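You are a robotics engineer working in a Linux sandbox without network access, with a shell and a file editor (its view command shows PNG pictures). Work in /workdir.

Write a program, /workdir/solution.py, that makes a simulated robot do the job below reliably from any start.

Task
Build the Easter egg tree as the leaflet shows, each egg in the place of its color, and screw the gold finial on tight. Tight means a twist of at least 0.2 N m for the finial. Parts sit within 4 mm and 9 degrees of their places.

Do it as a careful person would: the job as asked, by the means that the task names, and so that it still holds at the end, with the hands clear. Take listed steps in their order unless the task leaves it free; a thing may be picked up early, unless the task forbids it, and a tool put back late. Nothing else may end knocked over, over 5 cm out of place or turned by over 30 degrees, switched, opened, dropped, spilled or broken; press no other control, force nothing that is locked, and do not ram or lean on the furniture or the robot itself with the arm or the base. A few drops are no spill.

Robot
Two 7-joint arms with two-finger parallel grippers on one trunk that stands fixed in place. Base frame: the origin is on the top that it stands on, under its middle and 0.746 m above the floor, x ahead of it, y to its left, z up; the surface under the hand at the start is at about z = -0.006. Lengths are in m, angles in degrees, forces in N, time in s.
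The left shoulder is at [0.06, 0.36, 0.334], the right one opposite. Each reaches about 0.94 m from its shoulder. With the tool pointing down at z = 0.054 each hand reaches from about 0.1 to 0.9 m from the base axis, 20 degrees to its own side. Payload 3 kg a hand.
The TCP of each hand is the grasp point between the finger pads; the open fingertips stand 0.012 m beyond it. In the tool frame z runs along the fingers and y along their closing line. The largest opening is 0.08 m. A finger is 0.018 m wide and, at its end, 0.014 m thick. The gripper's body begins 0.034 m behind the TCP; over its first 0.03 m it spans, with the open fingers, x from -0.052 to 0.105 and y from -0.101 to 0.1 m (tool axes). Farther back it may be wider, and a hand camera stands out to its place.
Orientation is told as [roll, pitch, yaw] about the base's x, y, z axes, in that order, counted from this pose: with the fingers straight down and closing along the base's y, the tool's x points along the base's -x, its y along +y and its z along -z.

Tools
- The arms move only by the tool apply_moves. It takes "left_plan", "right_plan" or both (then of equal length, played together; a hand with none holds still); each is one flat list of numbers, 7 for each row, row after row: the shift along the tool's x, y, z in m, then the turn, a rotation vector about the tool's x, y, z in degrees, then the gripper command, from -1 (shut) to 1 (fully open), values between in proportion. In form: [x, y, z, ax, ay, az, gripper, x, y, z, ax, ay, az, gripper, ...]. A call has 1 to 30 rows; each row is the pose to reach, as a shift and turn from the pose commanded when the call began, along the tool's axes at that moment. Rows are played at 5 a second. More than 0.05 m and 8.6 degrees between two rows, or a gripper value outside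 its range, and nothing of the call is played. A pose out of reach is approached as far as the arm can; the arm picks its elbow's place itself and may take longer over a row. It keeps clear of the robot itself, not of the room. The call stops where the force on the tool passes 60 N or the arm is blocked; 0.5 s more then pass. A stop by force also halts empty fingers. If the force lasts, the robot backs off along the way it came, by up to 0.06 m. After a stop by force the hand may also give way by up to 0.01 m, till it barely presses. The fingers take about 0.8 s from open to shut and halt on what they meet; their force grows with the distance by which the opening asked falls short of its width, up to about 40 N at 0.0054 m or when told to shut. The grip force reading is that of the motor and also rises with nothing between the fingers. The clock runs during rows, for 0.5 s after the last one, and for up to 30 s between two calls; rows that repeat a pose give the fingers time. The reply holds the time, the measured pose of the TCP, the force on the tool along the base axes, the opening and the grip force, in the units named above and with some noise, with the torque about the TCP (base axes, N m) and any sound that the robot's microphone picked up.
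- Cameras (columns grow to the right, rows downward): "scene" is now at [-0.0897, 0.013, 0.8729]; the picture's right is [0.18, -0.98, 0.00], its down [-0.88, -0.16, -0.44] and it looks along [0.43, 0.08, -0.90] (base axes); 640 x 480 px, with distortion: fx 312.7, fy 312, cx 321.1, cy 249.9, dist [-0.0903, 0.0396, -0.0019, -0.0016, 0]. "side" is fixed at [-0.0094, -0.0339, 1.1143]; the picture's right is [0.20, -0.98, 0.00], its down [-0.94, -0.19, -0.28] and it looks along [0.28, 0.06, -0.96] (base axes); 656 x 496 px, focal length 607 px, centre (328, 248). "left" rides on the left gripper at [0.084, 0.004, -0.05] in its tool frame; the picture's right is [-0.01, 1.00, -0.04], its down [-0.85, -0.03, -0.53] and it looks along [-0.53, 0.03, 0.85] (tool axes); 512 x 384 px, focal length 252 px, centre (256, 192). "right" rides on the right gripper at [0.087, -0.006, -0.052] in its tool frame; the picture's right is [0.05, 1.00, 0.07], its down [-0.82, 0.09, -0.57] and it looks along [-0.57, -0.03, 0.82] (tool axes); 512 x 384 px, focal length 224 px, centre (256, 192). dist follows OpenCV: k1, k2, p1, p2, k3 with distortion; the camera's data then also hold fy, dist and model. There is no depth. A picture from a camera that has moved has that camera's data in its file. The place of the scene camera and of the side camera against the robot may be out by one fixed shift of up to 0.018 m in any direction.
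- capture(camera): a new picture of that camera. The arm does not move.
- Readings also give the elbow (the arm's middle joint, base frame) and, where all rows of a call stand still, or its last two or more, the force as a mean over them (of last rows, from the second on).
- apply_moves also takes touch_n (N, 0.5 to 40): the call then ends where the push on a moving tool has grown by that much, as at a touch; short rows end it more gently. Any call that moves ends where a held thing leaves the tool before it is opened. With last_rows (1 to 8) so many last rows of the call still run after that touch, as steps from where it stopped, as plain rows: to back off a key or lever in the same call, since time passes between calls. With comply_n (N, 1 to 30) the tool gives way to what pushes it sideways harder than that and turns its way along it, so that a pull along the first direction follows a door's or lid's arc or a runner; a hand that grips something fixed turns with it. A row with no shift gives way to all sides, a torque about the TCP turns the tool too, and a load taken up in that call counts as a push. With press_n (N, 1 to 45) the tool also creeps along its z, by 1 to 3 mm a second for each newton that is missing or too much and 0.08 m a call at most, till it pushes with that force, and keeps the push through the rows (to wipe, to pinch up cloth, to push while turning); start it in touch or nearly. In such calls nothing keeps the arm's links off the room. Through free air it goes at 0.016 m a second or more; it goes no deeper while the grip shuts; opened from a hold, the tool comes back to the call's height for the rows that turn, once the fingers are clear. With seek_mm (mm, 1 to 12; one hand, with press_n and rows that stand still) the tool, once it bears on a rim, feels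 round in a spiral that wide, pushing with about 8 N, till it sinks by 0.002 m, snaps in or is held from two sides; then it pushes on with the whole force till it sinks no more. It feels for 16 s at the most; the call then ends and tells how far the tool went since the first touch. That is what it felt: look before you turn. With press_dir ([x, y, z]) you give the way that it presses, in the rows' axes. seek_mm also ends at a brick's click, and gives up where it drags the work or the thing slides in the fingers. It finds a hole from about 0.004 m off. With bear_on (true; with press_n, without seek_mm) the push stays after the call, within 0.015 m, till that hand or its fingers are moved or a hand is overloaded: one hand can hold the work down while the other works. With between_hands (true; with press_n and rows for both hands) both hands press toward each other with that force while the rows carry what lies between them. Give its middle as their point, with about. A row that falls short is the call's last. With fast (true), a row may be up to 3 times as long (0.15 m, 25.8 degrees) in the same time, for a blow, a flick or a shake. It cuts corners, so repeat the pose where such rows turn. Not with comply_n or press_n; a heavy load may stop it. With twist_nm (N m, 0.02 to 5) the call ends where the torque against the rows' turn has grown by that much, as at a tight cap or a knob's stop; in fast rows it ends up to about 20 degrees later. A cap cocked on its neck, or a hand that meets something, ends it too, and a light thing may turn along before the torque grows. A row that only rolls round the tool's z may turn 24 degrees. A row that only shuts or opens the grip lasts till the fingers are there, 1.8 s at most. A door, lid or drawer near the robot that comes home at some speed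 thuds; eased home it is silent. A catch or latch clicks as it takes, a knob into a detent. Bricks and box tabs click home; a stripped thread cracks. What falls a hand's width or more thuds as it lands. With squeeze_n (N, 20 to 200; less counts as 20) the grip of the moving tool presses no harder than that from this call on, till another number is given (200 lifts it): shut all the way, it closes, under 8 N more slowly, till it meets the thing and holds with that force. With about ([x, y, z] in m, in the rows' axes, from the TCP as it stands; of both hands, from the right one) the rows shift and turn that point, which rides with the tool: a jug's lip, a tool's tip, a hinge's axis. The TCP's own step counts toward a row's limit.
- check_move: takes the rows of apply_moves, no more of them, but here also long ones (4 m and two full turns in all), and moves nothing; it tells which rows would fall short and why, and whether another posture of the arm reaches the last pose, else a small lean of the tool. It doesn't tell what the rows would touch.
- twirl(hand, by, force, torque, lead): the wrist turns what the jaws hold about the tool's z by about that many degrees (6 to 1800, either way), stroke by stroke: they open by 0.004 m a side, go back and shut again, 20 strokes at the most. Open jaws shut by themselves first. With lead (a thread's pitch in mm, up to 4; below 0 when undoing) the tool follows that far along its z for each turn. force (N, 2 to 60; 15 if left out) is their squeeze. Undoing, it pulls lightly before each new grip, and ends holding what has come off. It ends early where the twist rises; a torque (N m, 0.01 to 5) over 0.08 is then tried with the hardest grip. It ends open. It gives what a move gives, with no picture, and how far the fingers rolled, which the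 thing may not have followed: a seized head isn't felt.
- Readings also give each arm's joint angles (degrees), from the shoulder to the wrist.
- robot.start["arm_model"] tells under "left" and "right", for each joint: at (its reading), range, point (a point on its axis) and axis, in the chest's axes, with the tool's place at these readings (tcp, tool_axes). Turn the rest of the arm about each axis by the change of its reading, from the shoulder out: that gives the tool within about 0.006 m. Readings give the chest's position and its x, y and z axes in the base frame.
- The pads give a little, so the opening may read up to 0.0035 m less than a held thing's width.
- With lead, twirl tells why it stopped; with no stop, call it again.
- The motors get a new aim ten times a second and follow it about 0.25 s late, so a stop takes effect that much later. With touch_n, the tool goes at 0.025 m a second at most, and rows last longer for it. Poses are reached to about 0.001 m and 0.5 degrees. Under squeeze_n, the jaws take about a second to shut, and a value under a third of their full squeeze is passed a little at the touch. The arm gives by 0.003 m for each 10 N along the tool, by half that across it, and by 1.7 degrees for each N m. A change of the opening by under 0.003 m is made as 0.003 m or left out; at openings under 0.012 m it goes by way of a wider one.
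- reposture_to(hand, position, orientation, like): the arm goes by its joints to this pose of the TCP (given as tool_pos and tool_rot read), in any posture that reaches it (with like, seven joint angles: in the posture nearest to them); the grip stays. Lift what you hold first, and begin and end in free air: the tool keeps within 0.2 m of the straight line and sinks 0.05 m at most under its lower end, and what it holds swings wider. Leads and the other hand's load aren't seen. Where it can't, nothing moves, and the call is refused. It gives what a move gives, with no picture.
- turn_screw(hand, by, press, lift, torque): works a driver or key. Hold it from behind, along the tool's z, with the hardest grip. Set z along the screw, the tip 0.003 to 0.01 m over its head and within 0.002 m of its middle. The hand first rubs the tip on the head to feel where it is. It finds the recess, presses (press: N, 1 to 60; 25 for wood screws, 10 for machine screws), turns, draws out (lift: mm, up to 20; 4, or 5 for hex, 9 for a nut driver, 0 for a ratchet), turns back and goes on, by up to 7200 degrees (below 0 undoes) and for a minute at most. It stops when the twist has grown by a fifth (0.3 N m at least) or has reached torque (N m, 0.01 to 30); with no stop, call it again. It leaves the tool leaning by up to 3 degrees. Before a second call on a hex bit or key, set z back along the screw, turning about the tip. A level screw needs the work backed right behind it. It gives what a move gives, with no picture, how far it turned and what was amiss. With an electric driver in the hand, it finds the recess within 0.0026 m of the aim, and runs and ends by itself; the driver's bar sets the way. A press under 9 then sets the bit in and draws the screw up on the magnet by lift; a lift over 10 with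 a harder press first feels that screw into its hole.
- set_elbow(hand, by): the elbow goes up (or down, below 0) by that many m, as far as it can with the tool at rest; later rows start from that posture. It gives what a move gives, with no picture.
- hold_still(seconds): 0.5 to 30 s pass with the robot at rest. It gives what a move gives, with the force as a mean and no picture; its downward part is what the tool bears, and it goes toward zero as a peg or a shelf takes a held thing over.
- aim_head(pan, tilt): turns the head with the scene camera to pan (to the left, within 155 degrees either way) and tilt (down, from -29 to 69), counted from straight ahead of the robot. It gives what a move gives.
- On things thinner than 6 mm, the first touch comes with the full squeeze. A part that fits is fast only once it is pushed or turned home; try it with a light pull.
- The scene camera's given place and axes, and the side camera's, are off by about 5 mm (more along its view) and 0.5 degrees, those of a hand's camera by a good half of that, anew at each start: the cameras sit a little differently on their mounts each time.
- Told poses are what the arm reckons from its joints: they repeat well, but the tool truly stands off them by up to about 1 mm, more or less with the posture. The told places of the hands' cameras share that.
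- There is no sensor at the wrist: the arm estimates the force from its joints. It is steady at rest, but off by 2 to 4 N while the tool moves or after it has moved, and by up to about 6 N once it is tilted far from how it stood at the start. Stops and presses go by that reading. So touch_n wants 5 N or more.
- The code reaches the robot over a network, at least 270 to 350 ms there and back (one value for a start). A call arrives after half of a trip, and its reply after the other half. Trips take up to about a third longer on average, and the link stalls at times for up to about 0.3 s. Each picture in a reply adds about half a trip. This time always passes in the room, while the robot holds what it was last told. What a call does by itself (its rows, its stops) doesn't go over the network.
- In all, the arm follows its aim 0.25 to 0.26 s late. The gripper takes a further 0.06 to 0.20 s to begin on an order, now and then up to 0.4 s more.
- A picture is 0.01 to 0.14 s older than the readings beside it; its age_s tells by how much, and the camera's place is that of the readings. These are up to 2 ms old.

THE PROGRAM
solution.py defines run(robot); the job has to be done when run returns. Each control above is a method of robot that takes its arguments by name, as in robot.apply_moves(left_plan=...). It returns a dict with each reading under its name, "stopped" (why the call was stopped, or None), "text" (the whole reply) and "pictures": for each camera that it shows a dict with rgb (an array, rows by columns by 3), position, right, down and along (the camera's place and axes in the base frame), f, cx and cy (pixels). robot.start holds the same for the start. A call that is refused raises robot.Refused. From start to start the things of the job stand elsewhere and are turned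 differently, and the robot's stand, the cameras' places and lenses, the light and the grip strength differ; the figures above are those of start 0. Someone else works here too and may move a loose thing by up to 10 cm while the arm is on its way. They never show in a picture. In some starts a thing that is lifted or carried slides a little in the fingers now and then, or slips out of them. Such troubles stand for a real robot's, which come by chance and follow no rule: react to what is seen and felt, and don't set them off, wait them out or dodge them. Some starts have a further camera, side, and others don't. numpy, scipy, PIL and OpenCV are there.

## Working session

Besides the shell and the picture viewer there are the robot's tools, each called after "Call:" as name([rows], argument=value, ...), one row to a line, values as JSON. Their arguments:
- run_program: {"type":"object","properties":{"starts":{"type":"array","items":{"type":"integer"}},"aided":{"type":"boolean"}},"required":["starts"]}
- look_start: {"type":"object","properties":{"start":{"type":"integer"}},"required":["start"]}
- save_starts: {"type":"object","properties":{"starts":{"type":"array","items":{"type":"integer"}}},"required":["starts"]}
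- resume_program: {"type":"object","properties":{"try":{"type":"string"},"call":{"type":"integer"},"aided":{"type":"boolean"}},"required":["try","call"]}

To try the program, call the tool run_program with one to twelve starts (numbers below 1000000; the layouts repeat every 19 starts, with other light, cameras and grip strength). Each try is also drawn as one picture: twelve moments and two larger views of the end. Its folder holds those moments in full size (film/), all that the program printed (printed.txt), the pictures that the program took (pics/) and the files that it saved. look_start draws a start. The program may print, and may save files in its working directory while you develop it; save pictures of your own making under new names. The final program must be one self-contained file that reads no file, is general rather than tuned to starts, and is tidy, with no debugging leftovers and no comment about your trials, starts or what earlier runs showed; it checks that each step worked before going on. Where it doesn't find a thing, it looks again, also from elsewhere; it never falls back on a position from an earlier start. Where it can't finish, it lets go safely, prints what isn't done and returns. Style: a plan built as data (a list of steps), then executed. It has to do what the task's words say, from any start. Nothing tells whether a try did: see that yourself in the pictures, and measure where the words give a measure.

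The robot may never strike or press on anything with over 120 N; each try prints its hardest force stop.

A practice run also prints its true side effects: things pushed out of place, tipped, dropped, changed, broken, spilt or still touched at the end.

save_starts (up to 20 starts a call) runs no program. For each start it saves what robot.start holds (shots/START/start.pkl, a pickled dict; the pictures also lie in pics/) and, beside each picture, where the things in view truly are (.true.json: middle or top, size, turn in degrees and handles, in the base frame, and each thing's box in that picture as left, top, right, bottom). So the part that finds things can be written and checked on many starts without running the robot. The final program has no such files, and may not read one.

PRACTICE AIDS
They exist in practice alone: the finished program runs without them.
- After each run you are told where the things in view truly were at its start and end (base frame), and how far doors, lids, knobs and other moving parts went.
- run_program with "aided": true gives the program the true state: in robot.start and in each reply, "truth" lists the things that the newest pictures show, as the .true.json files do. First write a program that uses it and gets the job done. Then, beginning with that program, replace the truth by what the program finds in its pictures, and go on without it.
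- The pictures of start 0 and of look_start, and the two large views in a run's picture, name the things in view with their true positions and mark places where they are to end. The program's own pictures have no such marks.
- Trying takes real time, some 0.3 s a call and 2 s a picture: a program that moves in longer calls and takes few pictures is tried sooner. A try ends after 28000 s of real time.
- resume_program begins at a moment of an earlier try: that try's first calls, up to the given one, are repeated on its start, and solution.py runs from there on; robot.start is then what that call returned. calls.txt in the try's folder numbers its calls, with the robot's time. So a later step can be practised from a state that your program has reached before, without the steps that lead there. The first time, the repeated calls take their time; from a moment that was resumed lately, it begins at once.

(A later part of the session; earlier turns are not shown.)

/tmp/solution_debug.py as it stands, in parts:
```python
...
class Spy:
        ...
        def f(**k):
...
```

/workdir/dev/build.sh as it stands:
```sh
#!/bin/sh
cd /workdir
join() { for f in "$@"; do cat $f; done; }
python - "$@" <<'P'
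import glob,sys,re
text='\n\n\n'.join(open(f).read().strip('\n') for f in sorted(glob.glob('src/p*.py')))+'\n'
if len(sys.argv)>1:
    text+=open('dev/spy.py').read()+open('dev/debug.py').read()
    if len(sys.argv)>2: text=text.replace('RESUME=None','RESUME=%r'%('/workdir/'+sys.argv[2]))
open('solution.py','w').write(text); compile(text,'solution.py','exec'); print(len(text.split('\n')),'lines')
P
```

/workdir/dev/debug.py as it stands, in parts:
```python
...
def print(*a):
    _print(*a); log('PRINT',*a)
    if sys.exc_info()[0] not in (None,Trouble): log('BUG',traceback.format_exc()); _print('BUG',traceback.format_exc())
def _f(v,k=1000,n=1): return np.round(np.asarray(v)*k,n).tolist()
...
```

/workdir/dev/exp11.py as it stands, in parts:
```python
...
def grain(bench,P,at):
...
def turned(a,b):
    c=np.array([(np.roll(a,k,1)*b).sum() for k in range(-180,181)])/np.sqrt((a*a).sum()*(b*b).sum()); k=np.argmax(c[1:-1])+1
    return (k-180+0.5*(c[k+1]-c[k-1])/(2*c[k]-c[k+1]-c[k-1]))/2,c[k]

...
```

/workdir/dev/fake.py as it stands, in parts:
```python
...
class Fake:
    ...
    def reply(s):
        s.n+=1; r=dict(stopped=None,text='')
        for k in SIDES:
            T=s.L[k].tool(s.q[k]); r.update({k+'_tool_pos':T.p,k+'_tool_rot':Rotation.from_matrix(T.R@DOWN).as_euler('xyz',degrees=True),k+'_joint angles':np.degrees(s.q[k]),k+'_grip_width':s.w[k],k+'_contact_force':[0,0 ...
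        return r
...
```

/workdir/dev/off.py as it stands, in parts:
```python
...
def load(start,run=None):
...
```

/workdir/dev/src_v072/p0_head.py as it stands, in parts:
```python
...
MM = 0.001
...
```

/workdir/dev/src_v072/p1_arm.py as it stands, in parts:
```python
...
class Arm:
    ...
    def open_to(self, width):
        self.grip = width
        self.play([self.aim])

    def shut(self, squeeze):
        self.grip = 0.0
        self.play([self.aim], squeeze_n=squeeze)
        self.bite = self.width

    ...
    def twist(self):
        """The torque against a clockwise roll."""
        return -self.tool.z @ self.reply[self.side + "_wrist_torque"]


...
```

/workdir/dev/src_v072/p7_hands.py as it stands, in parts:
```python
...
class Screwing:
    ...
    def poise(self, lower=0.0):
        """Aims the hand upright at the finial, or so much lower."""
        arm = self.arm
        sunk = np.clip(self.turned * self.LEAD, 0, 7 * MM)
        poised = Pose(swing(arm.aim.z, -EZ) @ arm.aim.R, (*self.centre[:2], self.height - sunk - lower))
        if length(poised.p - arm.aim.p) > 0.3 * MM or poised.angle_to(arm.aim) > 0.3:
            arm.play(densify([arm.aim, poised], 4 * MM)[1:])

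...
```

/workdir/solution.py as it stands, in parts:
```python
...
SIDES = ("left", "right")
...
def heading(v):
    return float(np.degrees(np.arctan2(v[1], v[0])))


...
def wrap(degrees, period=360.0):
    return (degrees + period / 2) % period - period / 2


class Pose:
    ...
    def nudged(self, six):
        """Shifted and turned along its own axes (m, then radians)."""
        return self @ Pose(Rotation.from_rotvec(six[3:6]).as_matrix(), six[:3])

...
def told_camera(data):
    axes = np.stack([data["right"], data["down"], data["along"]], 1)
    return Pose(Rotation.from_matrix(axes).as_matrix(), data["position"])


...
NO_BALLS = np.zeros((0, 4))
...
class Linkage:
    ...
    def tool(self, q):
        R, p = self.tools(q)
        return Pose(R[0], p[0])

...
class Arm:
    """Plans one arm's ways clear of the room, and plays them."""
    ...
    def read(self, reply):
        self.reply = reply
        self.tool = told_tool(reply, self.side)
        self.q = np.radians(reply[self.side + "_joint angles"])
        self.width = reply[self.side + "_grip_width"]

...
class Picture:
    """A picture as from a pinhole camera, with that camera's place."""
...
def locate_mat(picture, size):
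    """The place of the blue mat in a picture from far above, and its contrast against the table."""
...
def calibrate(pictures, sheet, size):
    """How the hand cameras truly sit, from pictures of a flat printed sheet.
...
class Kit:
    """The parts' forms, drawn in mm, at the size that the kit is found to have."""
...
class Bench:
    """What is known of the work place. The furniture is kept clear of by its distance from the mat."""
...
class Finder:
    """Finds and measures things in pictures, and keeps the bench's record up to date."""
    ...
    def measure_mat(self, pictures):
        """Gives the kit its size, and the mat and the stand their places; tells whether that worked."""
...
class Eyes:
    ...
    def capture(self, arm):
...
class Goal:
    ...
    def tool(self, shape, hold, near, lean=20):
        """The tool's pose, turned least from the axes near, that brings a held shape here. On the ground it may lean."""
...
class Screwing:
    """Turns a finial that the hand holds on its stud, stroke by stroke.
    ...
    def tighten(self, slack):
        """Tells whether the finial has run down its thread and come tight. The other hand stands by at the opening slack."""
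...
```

```bash
cd /workdir && for r in 061_start82 062_start82 064_start82 067_start18 068_start18 070_start28 071_start28; do echo "== $r"; cut -c1-170 runs/$r/printed.txt; done
```

```text
== 061_start82
[-114.  -85.   95. -174.   96. -174.] 16
113: -0.09 1N lost -0 0 0 -1 0 0
380: 0.21 21N lost 1 0 0 -3 -3 -2
396: -0.02 22N lost 1 0 0 -3 -2 -2
649: -0.06 20N lost 0 0 0 -3 -2 -2
916: -0.09 19N lost 1 0 0 -3 -2 -2
1184: -0.06 22N lost 0 0 0 -3 -2 -2
1452: -0.05 17N lost -0 0 0 -3 -2 -2
1720: -0.02 20N lost 0 -1 0 -3 -3 -2
1988: -0.02 21N lost -1 -1 0 -3 -3 -2
2256: 0.27 20N lost 0 -1 0 -3 -3 -3
2272: 0.36 23N lost 1 -1 0 -3 -3 -3
2288: 0.38 23N lost 1 -1 0 -3 -3 -3
2304: 0.50 22N lost 1 -1 -1 -3 -3 -3
2320: 0.38 21N lost 2 -1 -1 -3 -4 -4
2336: 0.52 22N lost 2 -1 -1 -3 -4 -4
2344: 0.77 22N lost 2 -1 -1 -4 -4 -5
The finial takes 0.77 N m after 6.5 turns.
True
turned 2344 stand -1.8 (0.29) branches moved [-1.1 -4.1 -4.9 -5.8] rel [ 0.7 -2.3 -3.1 -4. ] [2.9, -1.3, 0.5]
== 062_start82
first -113 0 0 -1 -1 0 [ -54.  110.   28. -113.] [372.0, 66.0, 61.0] [372.0, 67.0, 167.0] [0, 0, 0] [0.4, -0.3, 3.4]
poise -113 0 0 -1 -1 0 [ -54.  110.   28. -113.] [372.0, 67.0, 61.0] [372.0, 67.0, 167.0] [0, 0, 0] [0.4, -0.2, 3.5]
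back -113 0 0 -1 -1 0 [ -55.  110.   27. -113.] [372.0, 67.0, 61.0] [372.0, 67.0, 167.0] [0, 0, 0] [0.2, 0.0, 3.5]
shut -113 0 0 -1 -1 0 [ -55.  110.   27. -113.] [372.0, 66.0, 61.0] [372.0, 67.0, 167.0] [0, 0, 0] [0.4, 0.0, 3.3]
push -113 0 0 -1 -1 0 [ -55.  110.   27. -113.] [372.0, 66.0, 61.0] [372.0, 67.0, 167.0] [0, 0, 0] [0.3, 0.0, 3.3]
roll -163 0 0 -1 -1 -1 [ -55.  109.   27. -114.] [372.0, 67.0, 61.0] [372.0, 67.0, 167.0] [0, 0, 0] [0.5, -0.4, 2.2]
roll 147 0 0 -2 -2 -1 [ -56.  109.   26. -114.] [372.0, 66.0, 61.0] [372.0, 66.0, 167.0] [0, 0, 0] [0.5, -0.6, 2.1]
roll 98 0 0 -2 -2 -2 [ -56.  109.   26. -115.] [372.0, 66.0, 61.0] [372.0, 66.0, 167.0] [0, 0, 0] [0.7, -0.5, 2.2]
roll 48 0 0 -3 -2 -2 [ -57.  108.   26. -115.] [372.0, 67.0, 61.0] [372.0, 66.0, 167.0] [0, 0, 0] [0.5, -0.1, 2.1]
roll -2 0 0 -3 -3 -2 [ -57.  108.   26. -115.] [372.0, 67.0, 61.0] [372.0, 66.0, 167.0] [0, 0, 0] [0.7, -0.4, 2.1]
open -2 0 0 -3 -3 -2 [ -57.  108.   26. -115.] [372.0, 67.0, 61.0] [372.0, 66.0, 167.0] [0, 0, 0] [0.8, 0.6, 2.1]
turned 363 stand -0.3 (0.30) branches moved [-0.  -2.9 -3.  -3.2] rel [ 0.3 -2.7 -2.8 -2.9] [0.5, -0.7, 0.5]
== 064_start82
at 2150 lost 0 [ 0. -1. -1. -1. -1.]
-0.02 0.15 -0.10 -0.01 0.04 0.18 0.13 0.27 0.05 0.21 0.01 0.15 0.13 0.23 0.39 0.33 | 0.34
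at 2278 lost 3 [ 0. -1. -1. -1. -2.]
0.27 0.43 0.34 0.33 0.37 0.46 0.41 0.60 0.57 0.72 0.75 0.60 0.85 0.75 1.13 0.93 | 1.02
at 2406 lost 31 [-2. -2. -2. -3. -4.]
1.14 0.89 0.73 1.21 0.91 0.61 1.14 0.81 0.50 1.10 0.79 0.53 0.97 0.86 0.90 0.98 | 0.94
at 2534 lost 157 [-3. -2. -2. -3. -4.]
back -0.78 -0.76 -0.63
at 2525 lost 156 [-3. -2. -2. -3. -3.]
Traceback (most recent call last):
  File "solution.py", line 2614, in run
    T.open_to(0.042); T.move(T.aim.shifted(0.06*EZ))
                      ~~~~~~^^^^^^^^^^^^^^^^^^^^^^^^
  File "solution.py", line 571, in move
    self.arrive(poses[-1])
    ~~~~~~~~~~~^^^^^^^^^^^
  File "solution.py", line 540, in arrive
    raise Trouble(f"the {self.side} arm did not arrive: {self.reply['stopped'] or 'it fell short'}")
<run_path>.Trouble: the left arm did not arrive: it fell short
== 067_start18
0 z 217.2 stand -0.6(0.13) [0, 0, 0, 0] [0.0, 0.0]
249 0.01 6N [-0.9, 0.5] z 214.2 stand -0.6(0.13) [0, 0, 0, 0] [0.0, 0.0]
516 0.01 19N [0.4, -1.1] z 215.2 stand -0.2(0.12) [0, 0, 0, 0] [0.0, 0.0]
783 -0.01 18N [0.8, -1.2] z 214.6 stand 0.1(0.08) [0, 0, 0, 0] [0.0, 0.0]
1051 -0.06 19N [0.6, -0.7] z 213.8 stand -0.3(0.11) [0, 0, 0, 0] [1.0, 0.0]
1319 0.06 21N [0.5, -0.8] z 212.5 stand -0.3(0.13) [0, 0, -1, 0] [1.0, 0.0]
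1587 0.03 19N [0.6, -0.7] z 211.8 stand -0.6(0.11) [0, 0, -1, 0] [1.0, 0.0]
1838 0.04 1N [-0.1, -0.5] z 210.3 stand -4.1(0.13) [-4, -5, -5, -5] [1.0, -1.0]
1856 0.20 -0N [1.2, -1.1] z 210.4 stand -4.4(0.13) [-5, -5, -6, -6] [3.0, -2.0]
1872 0.17 14N [2.9, -1.7] z 210.3 stand -5.1(0.13) [-5, -5, -6, -6] [3.0, -2.0]
1888 0.22 18N [1.4, -2.4] z 210.7 stand -2.5(0.13) [-2, -2, -3, -3] [4.0, -3.0]
1904 0.27 19N [0.3, -0.7] z 210.3 stand -2.0(0.15) [-2, -2, -3, -3] [4.0, -3.0]
1920 0.31 19N [0.9, -0.4] z 210.6 stand -2.0(0.14) [-2, -2, -3, -4] [4.0, -3.0]
1936 0.42 18N [1.4, 0.7] z 210.2 stand -2.2(0.12) [-2, -2, -4, -4] [4.0, -3.0]
1952 0.42 19N [2.5, 0.5] z 210.3 stand -2.9(0.17) [-2, -3, -4, -4] [5.0, -3.0]
1968 0.64 19N [2.5, -0.3] z 210.0 stand -1.8(0.14) [-2, -3, -4, -4] [4.0, -3.0]
1976 0.63 14N [3.0, -1.0] z 210.2 stand -2.0(0.14) [-2, -3, -4, -5] [4.0, -3.0]
1988 0.66 17N [3.2, -1.0] z 209.9 stand -1.9(0.16) [-2, -2, -4, -5] [4.0, -3.0]
The finial takes 0.64 N m after 5.5 turns.
True
turned 1988 stand -2.1 (0.26) branches moved [-2.3 -2.5 -3.8 -4.8] rel [-0.2 -0.4 -1.7 -2.7] [4.2, -3.4, 1.2]
== 068_start18
0 z 217.2 stand -0.6(0.14) [0, 0, 0, 0] [0.0, 0.0]
249 0.00 23N [-0.1, -0.7] z 214.7 stand -0.6(0.13) [0, 0, 0, 0] [0.0, 0.0]
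517 0.04 19N [0.1, -0.8] z 215.4 stand 0.3(0.10) [0, 0, 0, 0] [0.0, 0.0]
784 0.01 18N [0.8, -1.3] z 214.3 stand 0.2(0.11) [0, 0, 0, 0] [0.0, -1.0]
1051 -0.02 16N [0.4, -0.9] z 212.7 stand 0.0(0.12) [0, 0, 0, 0] [1.0, -1.0]
1319 0.00 18N [0.4, -0.8] z 212.2 stand -0.5(0.12) [0, 0, 0, 0] [1.0, -1.0]
1586 0.06 15N [0.4, -1.0] z 211.2 stand -0.1(0.13) [0, 0, 0, 0] [1.0, -1.0]
1853 0.43 19N [0.4, -1.0] z 210.4 stand -0.9(0.13) [0, 0, -1, -1] [1.0, -1.0]
1869 0.57 20N [0.7, -0.7] z 210.6 stand -0.6(0.12) [0, -1, -1, -1] [1.0, 0.0]
1885 0.16 19N [0.2, -0.6] z 210.3 stand -0.2(0.10) [-1, -1, -1, -2] [1.0, 0.0]
1901 0.17 17N [0.6, -0.6] z 210.7 stand -0.4(0.13) [-1, -1, -2, -2] [1.0, -1.0]
1917 0.26 19N [0.6, -0.8] z 211.0 stand -0.2(0.12) [-1, -1, -2, -2] [1.0, -1.0]
1933 0.40 19N [0.5, -0.5] z 210.3 stand -0.3(0.09) [-1, -1, -2, -2] [1.0, -1.0]
1949 0.34 20N [1.4, -0.7] z 210.2 stand -1.8(0.13) [-1, -1, -2, -3] [2.0, -1.0]
1965 0.50 16N [1.2, 0.1] z 211.0 stand -0.8(0.14) [-1, -1, -2, -3] [2.0, -1.0]
1981 0.57 20N [1.4, -0.4] z 210.6 stand -0.8(0.13) [-1, -1, -3, -3] [2.0, -1.0]
1997 0.61 19N [2.0, -0.6] z 210.3 stand -0.7(0.14) [-1, -1, -3, -3] [2.0, -1.0]
The finial takes 0.57 N m after 5.5 turns.
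True
turned 1997 stand -1.4 (0.27) branches moved [-1.1 -1.4 -2.7 -3.6] rel [ 0.2 -0.  -1.3 -2.2] [2.6, -1.6, 1.0]
== 070_start28
0 [] [-140, -166, 33, 137] z 219.9 stand -1.8(0.07) [-2, -2, -2, -2] [-0.0, -1.0]
150 0.05 [] [-140, -166, 33, 137] z 219.3 stand -0.6(0.11) [-2, -2, -2, -2] [-0.0, -1.0]
156 0.07 21 [] [-140, -166, 32, 136] z 219.2 stand -0.4(0.11) [-2, -2, -2, -2] [-0.0, -1.0]
162 0.03 19 [] [-140, -166, 32, 136] z 219.2 stand -0.6(0.11) [-2, -2, -2, -2] [-0.0, -1.0]
168 0.14 18 [] [-140, -166, 32, 136] z 219.1 stand -0.3(0.11) [-2, -2, -2, -2] [-0.0, -1.0]
174 0.12 19 [] [-141, -166, 32, 136] z 219.1 stand -0.6(0.11) [-2, -2, -2, -3] [-0.0, -1.0]
release 0.18
180 0.19 17 [] [-141, -166, 32, 136] z 219.0 stand -0.9(0.10) [-2, -2, -2, -3] [-0.0, -1.0]
186 0.30 17 [] [-141, -166, 32, 136] z 219.0 stand -0.9(0.10) [-2, -2, -2, -3] [-0.0, -1.0]
192 0.32 16 [] [-141, -167, 32, 136] z 218.9 stand -0.3(0.10) [-2, -3, -2, -3] [-0.0, -1.0]
198 0.50 16 [] [-141, -167, 32, 135] z 218.9 stand -0.8(0.10) [-2, -3, -2, -3] [-0.0, -1.0]
release 0.54
204 0.30 16 [] [-142, -168, 30, 134] z 219.0 stand -2.5(0.09) [-3, -4, -4, -5] [1.0, -0.0]
210 0.36 17 [] [-142, -168, 30, 134] z 218.9 stand -2.3(0.07) [-4, -4, -4, -5] [1.0, -0.0]
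216 0.23 17 [] [-143, -169, 30, 133] z 218.9 stand -4.1(0.09) [-4, -5, -4, -5] [2.0, -0.0]
222 0.07 16 [] [-143, -169, 30, 133] z 218.8 stand -3.5(0.10) [-4, -4, -4, -5] [2.0, -1.0]
release 0.24
222 shut [] [-140, -166, 32, 136] z 219.4 stand -0.3(0.13) [-1, -2, -2, -3] [3.0, -1.0]
228 0.20 18 [] [-140, -166, 32, 136] z 219.5 stand -0.1(0.14) [-1, -2, -2, -3] [4.0, -1.0]
234 0.15 18 [] [-140, -166, 32, 136] z 219.4 stand -0.2(0.13) [-1, -2, -2, -3] [4.0, -1.0]
240 0.26 20 [] [-140, -166, 32, 135] z 219.4 stand -0.1(0.13) [-1, -2, -2, -3] [4.0, -1.0]
246 0.25 21 [] [-140, -166, 32, 135] z 219.3 stand -0.3(0.14) [-2, -2, -2, -3] [4.0, -1.0]
release 0.38
252 0.20 20 [] [-140, -166, 32, 136] z 219.3 stand -0.9(0.13) [-1, -2, -2, -3] [4.0, -0.0]
258 0.35 20 [] [-140, -166, 32, 135] z 219.3 stand -0.2(0.12) [-1, -2, -2, -3] [4.0, -0.0]
264 0.30 21 [] [-140, -166, 32, 135] z 219.2 stand -0.2(0.12) [-1, -2, -2, -3] [4.0, -0.0]
270 0.25 20 [] [-140, -166, 32, 135] z 219.2 stand -0.2(0.12) [-1, -2, -2, -3] [4.0, -0.0]
release 0.42
276 0.12 20 [] [-140, -166, 32, 135] z 219.4 stand -0.2(0.13) [-1, -2, -2, -3] [4.0, -0.0]
282 0.19 20 [] [-140, -166, 32, 135] z 219.4 stand -0.3(0.12) [-1, -2, -2, -3] [4.0, -0.0]
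288 0.29 21 [] [-140, -166, 32, 135] z 219.3 stand -0.1(0.13) [-1, -2, -2, -3] [4.0, -0.0]
294 0.41 20 [] [-140, -166, 31, 135] z 219.5 stand -0.1(0.12) [-1, -2, -2, -4] [4.0, -0.0]
release 0.49
turned 294 stand -5.4 (0.24) branches moved [-2.3 -2.2 -3.3 -4.6] rel [3.1 3.2 2.1 0.8] [4.6, -1.1, 0.1]
== 071_start28
0 z 226.6 stand 2.4(0.12) [1, 0, 1, 1] [-0.0, -0.0]
248 0.03 18N [-0.2, -1.3] z 226.1 stand 1.2(0.11) [-1, -2, -1, -1] [-2.0, -1.0]
520 0.01 20N [-0.9, -0.4] z 224.4 stand -0.0(0.12) [-1, -2, -1, -1] [-1.0, -1.0]
791 0.04 17N [-0.5, -0.5] z 224.1 stand 0.1(0.12) [-2, -2, -1, -1] [-1.0, -1.0]
1062 -0.01 18N [-0.7, -0.2] z 223.1 stand -0.1(0.11) [-2, -2, -2, -1] [-1.0, -0.0]
1333 -0.03 19N [-0.6, -0.3] z 222.3 stand 0.3(0.11) [-2, -2, -2, -1] [-1.0, -0.0]
1605 0.01 19N [0.0, -0.2] z 221.4 stand 0.3(0.10) [-2, -2, -2, -1] [-1.0, -0.0]
1876 0.03 19N [0.3, -0.7] z 220.1 stand 0.6(0.10) [-2, -2, -2, -1] [-1.0, -0.0]
2014 0.12 20N [0.6, -0.8] z 219.2 stand 0.8(0.08) [-1, -2, -2, -1] [-1.0, -0.0]
2108 0.58 18N [2.2, -1.3] z 219.5 stand -2.6(0.10) [-4, -4, -4, -4] [2.0, -1.0]
2124 0.26 18N [3.0, 0.3] z 219.8 stand -3.0(0.08) [-5, -5, -5, -5] [3.0, -2.0]
2140 0.31 20N [3.5, -0.2] z 220.0 stand 0.1(0.14) [-2, -3, -3, -3] [5.0, -2.0]
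2156 0.39 18N [3.4, -0.7] z 220.3 stand -0.1(0.14) [-2, -2, -2, -3] [5.0, -2.0]
2172 0.43 20N [3.8, -1.0] z 219.8 stand 0.7(0.11) [-2, -2, -2, -2] [4.0, -2.0]
2184 0.59 16N [3.4, -1.7] z 219.6 stand 0.1(0.13) [-1, -2, -2, -2] [4.0, -2.0]
2200 0.69 17N [2.9, -1.9] z 220.3 stand -0.1(0.13) [-1, -2, -2, -2] [4.0, -1.0]
2208 0.66 17N [2.0, -2.4] z 220.3 stand -0.1(0.12) [-1, -2, -2, -3] [4.0, -1.0]
2224 0.74 19N [1.6, -1.4] z 220.2 stand -0.6(0.13) [-1, -2, -2, -3] [4.0, -1.0]
The finial takes 0.69 N m after 6.2 turns.
True
turned 2224 stand -2.8 (0.19) branches moved [-2.2 -2.  -3.2 -3.9] rel [ 0.6  0.8 -0.4 -1.1] [3.9, -2.1, 0.0]
```

```bash
cd /workdir && sed -n '/^class Arm/,/def play/p' src/p1_arm.py | head -75; for r in 072_start209 072_start211 072_start213 072_start214 072_start215 072_start216 073_start218 073_start220 073_start222 073_start224; do echo -n "$r side:$(ls runs/$r/pics | grep -c side) "; python - <<E
L=[l.split() for l in open('runs/$r/calls.txt')]
best=(0,0);n=0
for i,l in enumerate(L):
    n=n+1 if l[3]=='apply_moves' else 0
    if n>best[0]: best=(n,i)
s=best[1]-best[0]+1
print('run of',best[0],'from',L[s][0],[ '%s:%.1f'%(L[k][0],float(L[k][1])-float(L[k-1][1])) for k in range(s,s+9)])
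E
done
```

```text
class Arm:
    """Plans one arm's ways clear of the room, and plays them."""

    def __init__(self, robot, side):
        self.robot, self.side, self.sign = robot, side, 1 if side == "left" else -1
        self.linkage = Linkage(robot.start, side)
        self.told_mount = told_tool(robot.start, side).inv @ told_camera(robot.start["pictures"][side])
        self.mount = self.told_mount
        self.hand = Hand(self.mount, side)
        self.other = None
        self.surroundings = Obstacles
        self.load = NO_BALLS
        self.rest = np.radians([-8 if side == "left" else 6, -30, 0, 148, 0, 62, 0])
        self.parked = self.staying = False
        self.trail, self.failures = [], []
        self.read(robot.start)
        self.aim = self.tool
        self.grip = self.bite = self.width

    # -- readings

    def read(self, reply):
        self.reply = reply
        self.tool = told_tool(reply, self.side)
        self.q = np.radians(reply[self.side + "_joint angles"])
        self.width = reply[self.side + "_grip_width"]

    def ask(self, control, **arguments):
        """Calls a control and takes in its readings. After a stop, both tools aim at where they are."""
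        reply = getattr(self.robot, control)(**arguments)
        for arm in self, self.other:
            arm.read(reply)
            if reply["stopped"]:
                arm.aim = arm.tool

    def bulk(self):
        """Balls round the arm where it is to be while the other one works."""
        q = self.q if self.staying else self.rest
        return np.vstack([np.c_[self.linkage.centres(q)[0], self.linkage.radii], self.linkage.column,
                          placed(self.linkage.tool(q), np.vstack([self.hand.balls, self.load]))])

    # -- planning

    def robot_obstacles(self):
        return Obstacles(balls=[TRUNK, swollen(self.other.bulk(), 0.02)])

    def arm_gap(self, q, obstacles):
        centres, radii = self.linkage.centres(q), self.linkage.radii
        first, last = Linkage.SHOULDER_BALLS, -Linkage.WRIST_BALLS
        gap = ((obstacles + self.robot_obstacles()).gap(centres[:, first:]) - radii[first:]).min(1)
        own = Obstacles(balls=[swollen(self.linkage.column, 0.02)]).gap(centres[:, last:]) - radii[last:]
        return np.minimum.reduce([gap, own.min(1), self.linkage.fold_gap(centres)])

    def hand_gaps(self, R, p, obstacles, opening, load=NO_BALLS):
        """Clearances of the hand's body, its fingers and its load at each pose, less what the robot keeps from itself."""
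        robot = np.vstack([self.other.bulk(), self.linkage.column])
        wide, close = (obstacles + Obstacles(balls=[swollen(TRUNK, margin - 0.014), swollen(robot, margin)])
                       for margin in (0.028, 0.014))
        carried = np.ones(len(p))
        if len(load):
            carried = (close.gap(p[:, None] + load[:, :3] @ R.transpose(0, 2, 1), 0.06) - load[:, 3]).min(1)
        return np.c_[self.hand.body_gap(R, p, wide), self.hand.finger_gap(R, p, close, opening), carried]

    def misgivings(self, R, p):
        """The cost of poses like those at which this arm has already met trouble."""
        count = np.zeros(len(p))
        for pose in self.failures:
            count += (length(p - pose.p) < 0.012) & ((R * pose.R).sum((1, 2)) > 1 + 2 * np.cos(np.radians(22)))
        return np.where(count > 1, np.inf, 2.5 * count)

    def awkwardness(self, q):
        degrees = np.degrees(q)
        cramped = np.maximum(0, 1 - self.linkage.slack(q) / 12) + np.maximum(0, degrees[:, 5] - 125) / 8
        twisted = (degrees[:, 2] / 90) ** 2 + (degrees[:, 4] / 140) ** 2 + ((degrees[:, 0] - 25) / 150) ** 2
        return 2 * cramped + twisted + 0.1 * np.abs(q - self.q).max(1)
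072_start209 side:2 run of 157 from 386 ['386:3.4', '387:1.5', '388:1.0', '389:1.1', '390:1.6', '391:1.2', '392:4.7', '393:1.2', '394:1.0']
072_start211 side:2 run of 176 from 411 ['411:3.2', '412:1.5', '413:1.0', '414:1.0', '415:1.3', '416:1.4', '417:2.1', '418:1.4', '419:1.0']
072_start213 side:2 run of 171 from 465 ['465:3.4', '466:1.6', '467:1.1', '468:1.0', '469:2.0', '470:1.3', '471:2.0', '472:1.4', '473:1.1']
072_start214 side:2 run of 162 from 428 ['428:3.3', '429:1.4', '430:1.9', '431:1.2', '432:3.0', '433:1.3', '434:1.1', '435:1.0', '436:1.1']
072_start215 side:2 run of 155 from 436 ['436:3.4', '437:1.5', '438:1.0', '439:1.1', '440:2.1', '441:1.2', '442:3.5', '443:1.2', '444:1.1']
072_start216 side:2 run of 159 from 374 ['374:3.3', '375:1.4', '376:1.8', '377:1.2', '378:2.0', '379:1.4', '380:1.0', '381:1.0', '382:1.0']
073_start218 side:2 run of 162 from 482 ['482:3.5', '483:1.5', '484:1.0', '485:1.1', '486:1.7', '487:1.3', '488:3.6', '489:1.2', '490:1.2']
073_start220 side:2 run of 175 from 432 ['432:3.5', '433:1.4', '434:1.1', '435:1.1', '436:1.9', '437:1.3', '438:2.6', '439:1.2', '440:1.1']
073_start222 side:2 run of 175 from 415 ['415:3.4', '416:1.5', '417:1.0', '418:1.1', '419:1.6', '420:1.4', '421:3.3', '422:1.4', '423:1.1']
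073_start224 side:2 run of 162 from 435 ['435:3.2', '436:1.1', '437:1.1', '438:1.0', '439:1.7', '440:1.5', '441:1.4', '442:1.3', '443:1.0']
```

```bash
cd /workdir && cat > dev/exp12.py <<'E'
import glob,json,os
exec(open('/workdir/dev/exp11.py').read().split('def run(')[0])
def load_pic(f,cam):
    d=json.load(open(f)); d['rgb']=cv2.imread(f[:-5]+'.png')[...,::-1]; return Picture(d,told_camera(d),cam)
def run(robot):
    global watch
    robot=SPY[0]=Spy(robot); d='/workdir/runs/%s/pics/'%SRC
    kit=Kit(0.96); mat,_=locate_mat(load_pic(d+'001_scene.json','scene'),np.array(Kit.MAT[:2])*kit.mm); bench=Bench(kit,mat)
    P=[load_pic(f,f[:-5].split('_')[-1]) for f in sorted(glob.glob(d+'*_[lr]*.json')) if int(os.path.basename(f)[:3])>=2][:45]
    c,_,bench.sheet=calibrate(P[:25],bench.sheet,bench.SHEET)
    for p in P: p.pose=p.pose.nudged(c[p.name])
    F=Finder(bench,NO_BALLS); F.measure_mat(P[:25]); p0=bench.stand.pose.p; ref=grain(bench,P,p0); del P
    robot.start.setdefault('pictures',{})
    for s in SIDES: robot.start['pictures'].update(robot.capture(camera=s)['pictures'])
    L,R=Arm(robot,'left'),Arm(robot,'right'); L.other,R.other=R,L
    H,T=sorted((L,R),key=lambda a:a.tool.p[2]); T.grip=0; slack=H.grip
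    print('scale %.3f'%bench.kit.scale,T.side,'grip',robot.start[T.side+'_grasp_force'],'slack',slack,'H',_f(H.tool.p-p0,n=0),_f(H.tool.z,1,2))
    S=Screwing(T,T.tool.p); first=[]
    def watch(*a):
        dd=robot.capture(camera=H.side)['pictures'][H.side]; p=Picture(dd,told_camera(dd).nudged(c[H.side]),H.side)
        U={u['name'].split()[0]:u for u in robot.truth if 'branch' in u['name']}
        at=np.r_[U['longest']['centre'][:2],p0[2]] if 'longest' in U else p0
        with np.errstate(all='ignore'): g=turned(ref,grain(bench,[p],at))
        beads=np.array([u['yaw'] for u in sorted((u for u in robot.truth if 'bead' in u['name']),key=lambda u:u['centre'][2])]); first.append(beads)
        print('%.0f'%S.turned,*a,'st %.1f'%g[0],*['%.0f'%wrap(U[n]['yaw']-heading(bench.mat.x),90) for n in('longest','long','short','shortest') if n in U],'|',
              *['%.0f'%v for v in (at-p0)[:2]*1000],'| b %.0f'%wrap(beads[-1]-first[0][-1]),'G' if not H.grip else '')
    experiment(S,T,H,slack)
def watched(S,T,H,slack):
    old=S.release; p0=np.array(S.centre); watch()
    def rel():
        F=T.reply[T.side+'_contact_force']; t=old(); watch('%.2f'%t,'F',*['%.0f'%v for v in F]); return t
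    S.release=rel; print(S.tighten(slack))
E
cat > dev/y.sh <<'E'
#!/bin/sh
dev/build.sh debug >/dev/null; cat dev/exp12.py >> solution.py; printf "SRC='%s'\nexperiment=%s\n" "$1" "$2" >> solution.py
E
chmod +x dev/y.sh; dev/y.sh 072_start215 watched; tail -2 solution.py
```

```text
SRC='072_start215'
experiment=watched
```

Call:
resume_program(try="072_start215", call=441, aided=true)

```text
start 215: the program ran to its end; ended at 1043 s after 173 calls; force stops 0; side effects: et branch0 is still touched; picture: runs/074_start215/film.png
truly, at the start (base frame, m): longest branch middle [0.327, 0.301, 0.027], turned 98.0 degrees; spacer bead middle [0.491, -0.166, 0.019], turned -145.0 degrees; pink peg egg middle [0.437, -0.236, 0.027], turned -34.0 degrees; blue peg egg middle [0.349, -0.367, 0.013], turned 177.0 degrees; long branch middle [0.43, 0.318, 0.027], turned 94.0 degrees; spacer bead middle [0.198, 0.197, 0.019], turned -60.0 degrees; yellow peg egg middle [0.525, -0.034, 0.016], turned 44.0 degrees; green peg egg middle [0.576, -0.239, 0.013], turned 76.0 degrees; short branch middle [0.248, 0.294, 0.027], turned 86.0 degrees; spacer bead middle [0.524, -0.3, 0.019], turned 35.0 degrees; blue peg egg middle [0.315, -0.071, 0.027], turned 175.0 degrees; pink peg egg middle [0.205, 0.29, 0.027], turned 96.0 degrees; shortest branch middle [0.377, 0.292, 0.027], turned 93.0 degrees; spacer bead middle [0.205, -0.142, 0.019], turned 161.0 degrees; green peg egg middle [0.293, -0.154, 0.027], turned 21.0 degrees; yellow peg egg middle [0.351, -0.141, 0.027], turned 173.0 degrees
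truly, at the end (base frame, m): longest branch middle [0.375, 0.063, 0.06], turned 93.0 degrees; spacer bead middle [0.375, 0.063, 0.109], turned -67.0 degrees; pink peg egg middle [0.437, -0.236, 0.027], turned -34.0 degrees; blue peg egg middle [0.349, -0.367, 0.013], turned 177.0 degrees; long branch middle [0.375, 0.063, 0.096], turned -178.0 degrees; spacer bead middle [0.375, 0.063, 0.18], turned 48.0 degrees; yellow peg egg middle [0.435, -0.128, 0.02], turned 120.0 degrees; green peg egg middle [0.576, -0.239, 0.013], turned 76.0 degrees; short branch middle [0.375, 0.063, 0.131], turned 92.0 degrees; spacer bead middle [0.376, 0.063, 0.073], turned 155.0 degrees; blue peg egg middle [0.315, -0.071, 0.027], turned 175.0 degrees; pink peg egg middle [0.205, 0.29, 0.027], turned 96.0 degrees; shortest branch middle [0.375, 0.063, 0.167], turned 0.0 degrees; spacer bead middle [0.375, 0.063, 0.144], turned 36.0 degrees; green peg egg middle [0.293, -0.154, 0.027], turned 21.0 degrees; yellow peg egg middle [0.35, -0.141, 0.027], turned 173.0 degrees
scale 0.935 left grip 28.5 slack 0.0405 H [10.0, -117.0, 54.0] [-0.07, 0.86, -0.51]
0 st 0.3 -0 -1 -0 -1 | 0 -1 | b 0 
262 0.09 F -3 6 19 st -4.2 -3 -3 -3 -3 | -1 -0 | b -4 
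530 -0.02 F 0 5 18 st -6.1 -4 -5 -4 -5 | 2 -0 | b -5 
798 0.03 F 5 -2 16 st -6.5 -4 -5 -4 -5 | 2 -1 | b -6 
1066 -0.02 F 4 -0 16 st -7.3 -4 -4 -4 -5 | 2 -1 | b -6 
1335 0.02 F 3 -1 14 st -6.3 -4 -4 -4 -5 | 1 -1 | b -6 
1603 -0.08 F 2 1 14 st -6.6 -4 -4 -4 -5 | 1 -1 | b -6 
1871 -0.02 F -1 0 17 st -6.6 -4 -4 -4 -5 | 1 -1 | b -6 
2140 -0.05 F 2 0 15 st -6.2 -4 -4 -4 -5 | 1 -1 | b -9 
2232 0.13 F 1 2 16 st -7.5 -5 -6 -6 -7 | 4 -2 | b -11 
2296 0.36 F 5 0 16 st -7.1 -5 -6 -6 -7 | 3 -5 | b -11 
2312 0.31 F 3 0 15 st -6.1 -5 -5 -6 -7 | 2 -5 | b -11 
2328 0.43 F 4 -4 18 st -8.3 -2 -3 -3 -5 | 3 -5 | b -8 G
2344 0.52 F -2 -6 16 st -8.2 -2 -3 -3 -5 | 3 -4 | b -8 G
2360 0.46 F -3 -4 16 st -9.0 -2 -3 -3 -5 | 3 -4 | b -9 G
2368 0.61 F -5 -3 18 st -1.6 -2 -3 -3 -5 | 3 -4 | b -9 G
2384 1.01 F -6 2 21 st -8.5 -2 -3 -4 -5 | 4 -4 | b -9 G
2388 0.81 F 1 -4 17 st -8.4 -2 -3 -3 -5 | 3 -4 | b -9 G
The finial takes 0.81 N m after 6.6 turns.
True
```

```bash
cd /workdir && cat >> dev/exp12.py <<'E'
def names(S,T,H,slack):
    R=SPY[0]; R.aim_head(pan=150,tilt=-20)
    for c in ('scene',T.side,H.side):
        R.capture(camera=c); print(c,[u['name'].split()[0] for u in R.truth])
    print([u for u in R.truth if u['name'].split()[0] in('tree','longest')])
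E
dev/y.sh 072_start215 names
```

```text
(no output)
```

Call:
resume_program(try="072_start215", call=441, aided=true)

```text
start 215: the program ran to its end; ended at 795 s after 6 calls; force stops 0; side effects: et finial is still touched; picture: runs/075_start215/film.png
truly, at the start (base frame, m): longest branch middle [0.327, 0.301, 0.027], turned 98.0 degrees; spacer bead middle [0.491, -0.166, 0.019], turned -145.0 degrees; pink peg egg middle [0.437, -0.236, 0.027], turned -34.0 degrees; blue peg egg middle [0.349, -0.367, 0.013], turned 177.0 degrees; long branch middle [0.43, 0.318, 0.027], turned 94.0 degrees; spacer bead middle [0.198, 0.197, 0.019], turned -60.0 degrees; yellow peg egg middle [0.525, -0.034, 0.016], turned 44.0 degrees; green peg egg middle [0.576, -0.239, 0.013], turned 76.0 degrees; short branch middle [0.248, 0.294, 0.027], turned 86.0 degrees; spacer bead middle [0.524, -0.3, 0.019], turned 35.0 degrees; blue peg egg middle [0.315, -0.071, 0.027], turned 175.0 degrees; pink peg egg middle [0.205, 0.29, 0.027], turned 96.0 degrees; shortest branch middle [0.377, 0.292, 0.027], turned 93.0 degrees; spacer bead middle [0.205, -0.142, 0.019], turned 161.0 degrees; green peg egg middle [0.293, -0.154, 0.027], turned 21.0 degrees; yellow peg egg middle [0.351, -0.141, 0.027], turned 173.0 degrees
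truly, at the end (base frame, m): longest branch middle [0.372, 0.066, 0.061], turned 95.0 degrees; spacer bead middle [0.372, 0.066, 0.109], turned -65.0 degrees; blue peg egg middle [0.349, -0.367, 0.013], turned 177.0 degrees; long branch middle [0.372, 0.066, 0.096], turned -176.0 degrees; spacer bead middle [0.372, 0.066, 0.18], turned 57.0 degrees; short branch middle [0.372, 0.067, 0.132], turned 95.0 degrees; spacer bead middle [0.372, 0.066, 0.074], turned 156.0 degrees; blue peg egg middle [0.315, -0.071, 0.027], turned 175.0 degrees; pink peg egg middle [0.205, 0.29, 0.027], turned 96.0 degrees; shortest branch middle [0.372, 0.066, 0.167], turned 4.0 degrees; spacer bead middle [0.372, 0.066, 0.145], turned 40.0 degrees; green peg egg middle [0.293, -0.154, 0.027], turned 21.0 degrees; finial middle [0.372, 0.066, 0.222], turned 157.0 degrees; tree stand middle [0.372, 0.066, 0.104], turned -85.0 degrees; project board middle [0.339, 0.064, 0.008], turned -85.0 degrees; leaflet middle [0.623, 0.089, 0.131], turned -85.0 degrees
scale 0.935 left grip 28.5 slack 0.0405 H [10.0, -117.0, 54.0] [-0.07, 0.86, -0.51]
scene ['longest', 'spacer', 'blue', 'long', 'spacer', 'short', 'spacer', 'blue', 'pink', 'shortest', 'spacer', 'green', 'finial', 'tree', 'project', 'leaflet']
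left ['longest', 'spacer', 'blue', 'long', 'spacer', 'short', 'spacer', 'blue', 'pink', 'shortest', 'spacer', 'green', 'finial', 'tree', 'project', 'leaflet']
right ['longest', 'spacer', 'blue', 'long', 'spacer', 'short', 'spacer', 'blue', 'pink', 'shortest', 'spacer', 'green', 'finial', 'tree', 'project', 'leaflet']
[{'name': 'longest branch', 'centre': [0.372, 0.066, 0.061], 'size': [0.262, 0.029, 0.019], 'yaw': 95.0, 'tilt': 0, 'foot_top_z': [0.051, 0.07]}, {'name': 'tree stand', 'centre': [0.372, 0.066, 0.104], 'size': [0.146, 0.146, 0.195], 'yaw': -85.0, 'tilt': 0, 'foot_top_z': [0.006, 0.201]}]
```

```bash
cd /workdir && cat > dev/exp12.py <<'E'
def run(robot):
    global watch,now
    robot=SPY[0]=Spy(robot)
    robot.start.setdefault('pictures',{})
    for s in SIDES: robot.start['pictures'].update(robot.capture(camera=s)['pictures'])
    robot.aim_head(pan=150,tilt=-20); robot.capture(camera='scene')
    L,R=Arm(robot,'left'),Arm(robot,'right'); L.other,R.other=R,L
    H,T=sorted((L,R),key=lambda a:a.tool.p[2]); slack=max(H.grip,0.04)
    if robot.start[T.side+'_grasp_force']>10: T.grip=0
    S=Screwing(T,T.tool.p); first=[]
    def now():
        robot.capture(camera='scene'); U={u['name'].split()[0]:u for u in robot.truth}
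        if not first: first.extend([np.array(U['longest']['centre']),U.get('project',U['longest'])['yaw']]); print('board',U.get('project',{}).get('yaw'))
        y=[wrap(U[n]['yaw']-first[1],90) if n in U else np.nan for n in('tree','longest','long','short','shortest')]
        t=U.get('tree',U['longest'])
        return 'st %.0f rel %s | %s%s%s'%(y[0],' '.join('%.0f'%(v-np.nan_to_num(y[0])) for v in y[1:]),' '.join('%.0f'%v for v in (t['centre']-first[0])[:2]*1000),' tilt %s'%t['tilt'] if t['tilt'] else '',' G' if not H.grip else '')
    def watch(*a): print('%.0f'%S.turned,*a,now())
    experiment(S,T,H,slack)
def watched(S,T,H,slack,fine=1e9):
    old,stroke=S.release,S.stroke; watch()
    def rel():
        F=T.reply[T.side+'_contact_force']; t=old(); watch('R %.2f'%t,'F',*['%.0f'%v for v in F]); return t
    def st(d,**k):
        if S.turned>fine and not getattr(S,'began',0): watch('  begin')
        stroke(d,**k); S.began=1
        if S.turned>fine: watch('  %.2f'%T.twist(),'%.0fN'%T.reply[T.side+'_contact_force'][2],'stop' if T.reply['stopped'] else '')
    def rel2(): S.began=0; return rel()
    S.release=rel2; S.stroke=st; print(S.tighten(slack))
E
dev/y.sh 072_start215 'lambda *a:watched(*a,fine=2100)'
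```

```text
(no output)
```

Call:
resume_program(try="072_start215", call=441, aided=true)

```text
start 215: the program ran to its end; ended at 1094 s after 250 calls; force stops 0; side effects: et branch0 is still touched; picture: runs/076_start215/film.png
truly, at the start (base frame, m): longest branch middle [0.327, 0.301, 0.027], turned 98.0 degrees; spacer bead middle [0.491, -0.166, 0.019], turned -145.0 degrees; pink peg egg middle [0.437, -0.236, 0.027], turned -34.0 degrees; blue peg egg middle [0.349, -0.367, 0.013], turned 177.0 degrees; long branch middle [0.43, 0.318, 0.027], turned 94.0 degrees; spacer bead middle [0.198, 0.197, 0.019], turned -60.0 degrees; yellow peg egg middle [0.525, -0.034, 0.016], turned 44.0 degrees; green peg egg middle [0.576, -0.239, 0.013], turned 76.0 degrees; short branch middle [0.248, 0.294, 0.027], turned 86.0 degrees; spacer bead middle [0.524, -0.3, 0.019], turned 35.0 degrees; blue peg egg middle [0.315, -0.071, 0.027], turned 175.0 degrees; pink peg egg middle [0.205, 0.29, 0.027], turned 96.0 degrees; shortest branch middle [0.377, 0.292, 0.027], turned 93.0 degrees; spacer bead middle [0.205, -0.142, 0.019], turned 161.0 degrees; green peg egg middle [0.293, -0.154, 0.027], turned 21.0 degrees; yellow peg egg middle [0.351, -0.141, 0.027], turned 173.0 degrees
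truly, at the end (base frame, m): longest branch middle [0.375, 0.066, 0.06], turned 93.0 degrees; spacer bead middle [0.375, 0.066, 0.109], turned -68.0 degrees; blue peg egg middle [0.349, -0.367, 0.013], turned 177.0 degrees; long branch middle [0.375, 0.066, 0.096], turned -178.0 degrees; spacer bead middle [0.376, 0.066, 0.18], turned 50.0 degrees; short branch middle [0.376, 0.066, 0.131], turned 91.0 degrees; spacer bead middle [0.375, 0.066, 0.073], turned 155.0 degrees; blue peg egg middle [0.315, -0.071, 0.027], turned 175.0 degrees; pink peg egg middle [0.205, 0.29, 0.027], turned 96.0 degrees; shortest branch middle [0.376, 0.066, 0.167], turned -1.0 degrees; spacer bead middle [0.375, 0.066, 0.144], turned 35.0 degrees; green peg egg middle [0.293, -0.154, 0.027], turned 21.0 degrees; finial middle [0.375, 0.066, 0.215], turned -50.0 degrees; tree stand middle [0.375, 0.066, 0.103], turned -91.0 degrees; project board middle [0.339, 0.063, 0.008], turned -85.0 degrees; leaflet middle [0.623, 0.089, 0.131], turned -85.0 degrees
1 0
2199   0.18 20N  st -6 rel 5 4 4 3 | 1 0
2199 R 0.18 F -5 3 20 st -6 rel 5 4 4 3 | 1 1
2199   begin st -6 rel 5 4 4 3 | 1 0
2203   0.31 19N  st -6 rel 5 4 4 3 | 1 0
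2207   0.37 19N  st -6 rel 4 4 4 3 | 1 0
2211   0.42 18N  st -6 rel 4 4 4 3 | 2 0
2215   0.40 18N  st -6 rel 4 3 3 2 | 2 0
2215 R 0.44 F -4 2 18 st -6 rel 4 3 3 2 | 2 1
2215   begin st -6 rel 5 4 4 3 | 2 0 G
2219   -0.02 19N  st -6 rel 5 4 4 3 | 2 0 G
2223   -0.06 19N  st -6 rel 5 4 4 3 | 2 0 G
2227   0.09 16N  st -6 rel 5 4 4 3 | 2 0 G
2231   0.09 16N  st -6 rel 5 4 4 3 | 2 0 G
2231 R 0.12 F 0 6 16 st -6 rel 5 4 4 3 | 2 0 G
2231   begin st -6 rel 5 4 4 3 | 2 0
2280   -0.03 1N stop st -6 rel 5 4 4 2 | 2 -2
2284   0.43 13N  st -9 rel 5 4 4 3 | 1 -2
2288   0.35 19N  st -9 rel 5 4 4 3 | 1 -2
2292   0.37 17N  st -9 rel 5 4 4 2 | 1 -2
2296   0.21 16N  st -9 rel 5 4 4 2 | 1 -2
2296 R 0.26 F -2 -2 16 st -9 rel 5 4 4 2 | 1 -1
2296   begin st -8 rel 4 3 3 2 | 0 -1
2300   0.31 18N  st -9 rel 5 4 4 2 | 1 -1
2304   0.40 17N  st -9 rel 5 4 4 2 | 1 -1
2308   0.29 17N  st -9 rel 5 4 4 2 | 1 -1
2312   0.27 18N  st -9 rel 5 4 4 2 | 1 -1
2312 R 0.37 F -1 1 18 st -9 rel 5 4 4 2 | 1 -1
2312   begin st -6 rel 5 4 3 2 | 2 0 G
2316   0.44 17N  st -6 rel 5 4 3 2 | 2 0 G
2320   0.43 16N  st -6 rel 5 4 3 2 | 2 0 G
2324   0.41 17N  st -6 rel 5 4 3 2 | 2 0 G
2328   0.49 16N  st -6 rel 5 3 3 2 | 2 0 G
2328 R 0.46 F -2 -2 16 st -6 rel 5 4 3 2 | 2 -1 G
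2328   begin st -6 rel 5 4 3 2 | 2 0 G
2332   0.40 16N  st -6 rel 5 4 3 2 | 2 0 G
2336   0.46 17N  st -6 rel 5 3 3 2 | 2 0 G
2340   0.46 17N  st -6 rel 5 3 3 1 | 2 0 G
2344   0.50 18N  st -6 rel 5 3 3 1 | 2 0 G
2344 R 0.49 F -3 -3 18 st -6 rel 5 3 3 1 | 2 0 G
2344   begin st -6 rel 5 3 3 1 | 2 0 G
2348   0.22 18N  st -6 rel 5 3 3 1 | 3 0 G
2352   0.47 18N  st -6 rel 5 3 3 1 | 3 0 G
2356   0.25 18N  st -6 rel 4 3 3 1 | 3 0 G
2360   0.45 17N  st -6 rel 4 3 2 1 | 3 0 G
2360 R 0.55 F -6 -1 17 st -6 rel 5 3 3 1 | 3 0 G
2360   begin st -6 rel 5 3 3 1 | 3 0 G
2364   0.44 19N  st -6 rel 4 3 2 1 | 3 0 G
2368   0.52 18N  st -6 rel 4 3 2 1 | 3 0 G
2372   0.70 18N  st -6 rel 4 3 2 0 | 3 0 G
2376   0.61 18N  st -6 rel 4 3 2 0 | 3 0 G
2376 R 0.60 F -4 4 18 st -6 rel 4 3 2 0 | 3 -1 G
2376   begin st -6 rel 4 3 2 0 | 3 -1 G
2380   0.99 18N  st -7 rel 5 3 2 1 | 4 0 G
2380 R 0.82 F -5 2 18 st -6 rel 4 3 2 0 | 4 0 G
2380   begin st -6 rel 4 3 2 0 | 4 0 G
2384   0.86 17N  st -7 rel 5 3 3 1 | 3 0 G
2384 R 0.79 F 0 -3 17 st -6 rel 4 3 2 0 | 3 0 G
The finial takes 0.79 N m after 6.6 turns.
True
```

```bash
cd /workdir && head -30 runs/076_start215/printed.txt
```

```text
board -85.0
0 st 0 rel 0 -1 0 -1 | 0 0
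262 R 0.05 F -7 2 18 st -4 rel 1 1 1 1 | -1 1
530 R 0.07 F -2 3 17 st -6 rel 2 1 2 1 | 2 1
798 R 0.11 F 4 -0 17 st -7 rel 3 2 3 2 | 2 0
1066 R -0.02 F 4 0 15 st -7 rel 3 3 3 2 | 1 0
1335 R 0.08 F 1 2 17 st -8 rel 4 4 4 3 | 1 0
1603 R -0.08 F -0 2 18 st -8 rel 4 3 4 3 | 1 0
1871 R 0.06 F -1 2 18 st -8 rel 4 3 4 3 | 1 0
2124   0.11 18N  st -8 rel 4 3 4 3 | 1 0
2128   0.02 17N  st -8 rel 4 3 4 3 | 1 0
2132   -0.04 17N  st -8 rel 4 3 4 3 | 1 0
2136   -0.10 18N  st -8 rel 4 3 4 3 | 1 0
2140   0.07 17N  st -8 rel 4 3 4 3 | 1 0
2140 R 0.08 F 2 3 17 st -8 rel 4 3 4 3 | 1 0
2140   begin st -8 rel 4 4 4 3 | 1 0
2183   0.04 1N stop st -5 rel 4 4 4 3 | 0 0
2187   0.18 20N  st -6 rel 5 4 4 4 | 1 0
2191   0.17 20N  st -6 rel 5 4 4 3 | 1 0
2195   0.20 20N  st -6 rel 5 4 4 3 | 1 0
2199   0.18 20N  st -6 rel 5 4 4 3 | 1 0
2199 R 0.18 F -5 3 20 st -6 rel 5 4 4 3 | 1 1
2199   begin st -6 rel 5 4 4 3 | 1 0
2203   0.31 19N  st -6 rel 5 4 4 3 | 1 0
2207   0.37 19N  st -6 rel 4 4 4 3 | 1 0
2211   0.42 18N  st -6 rel 4 4 4 3 | 2 0
2215   0.40 18N  st -6 rel 4 3 3 2 | 2 0
2215 R 0.44 F -4 2 18 st -6 rel 4 3 3 2 | 2 1
2215   begin st -6 rel 5 4 4 3 | 2 0 G
2219   -0.02 19N  st -6 rel 5 4 4 3 | 2 0 G
```

```bash
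cd /workdir && cat >> dev/exp12.py <<'E'
def variant(S,T,H,slack,give=13,wide=0.078,grip=False,fine=1e9):
    S.GIVE=give*MM
    if not grip: H.shut=lambda *a:None
    H.open_to(wide); T.shut(200); S.poise(S.GIVE); watched(S,T,H,wide,fine)
E
dev/y.sh 072_start215 'variant'
```

```text
(no output)
```

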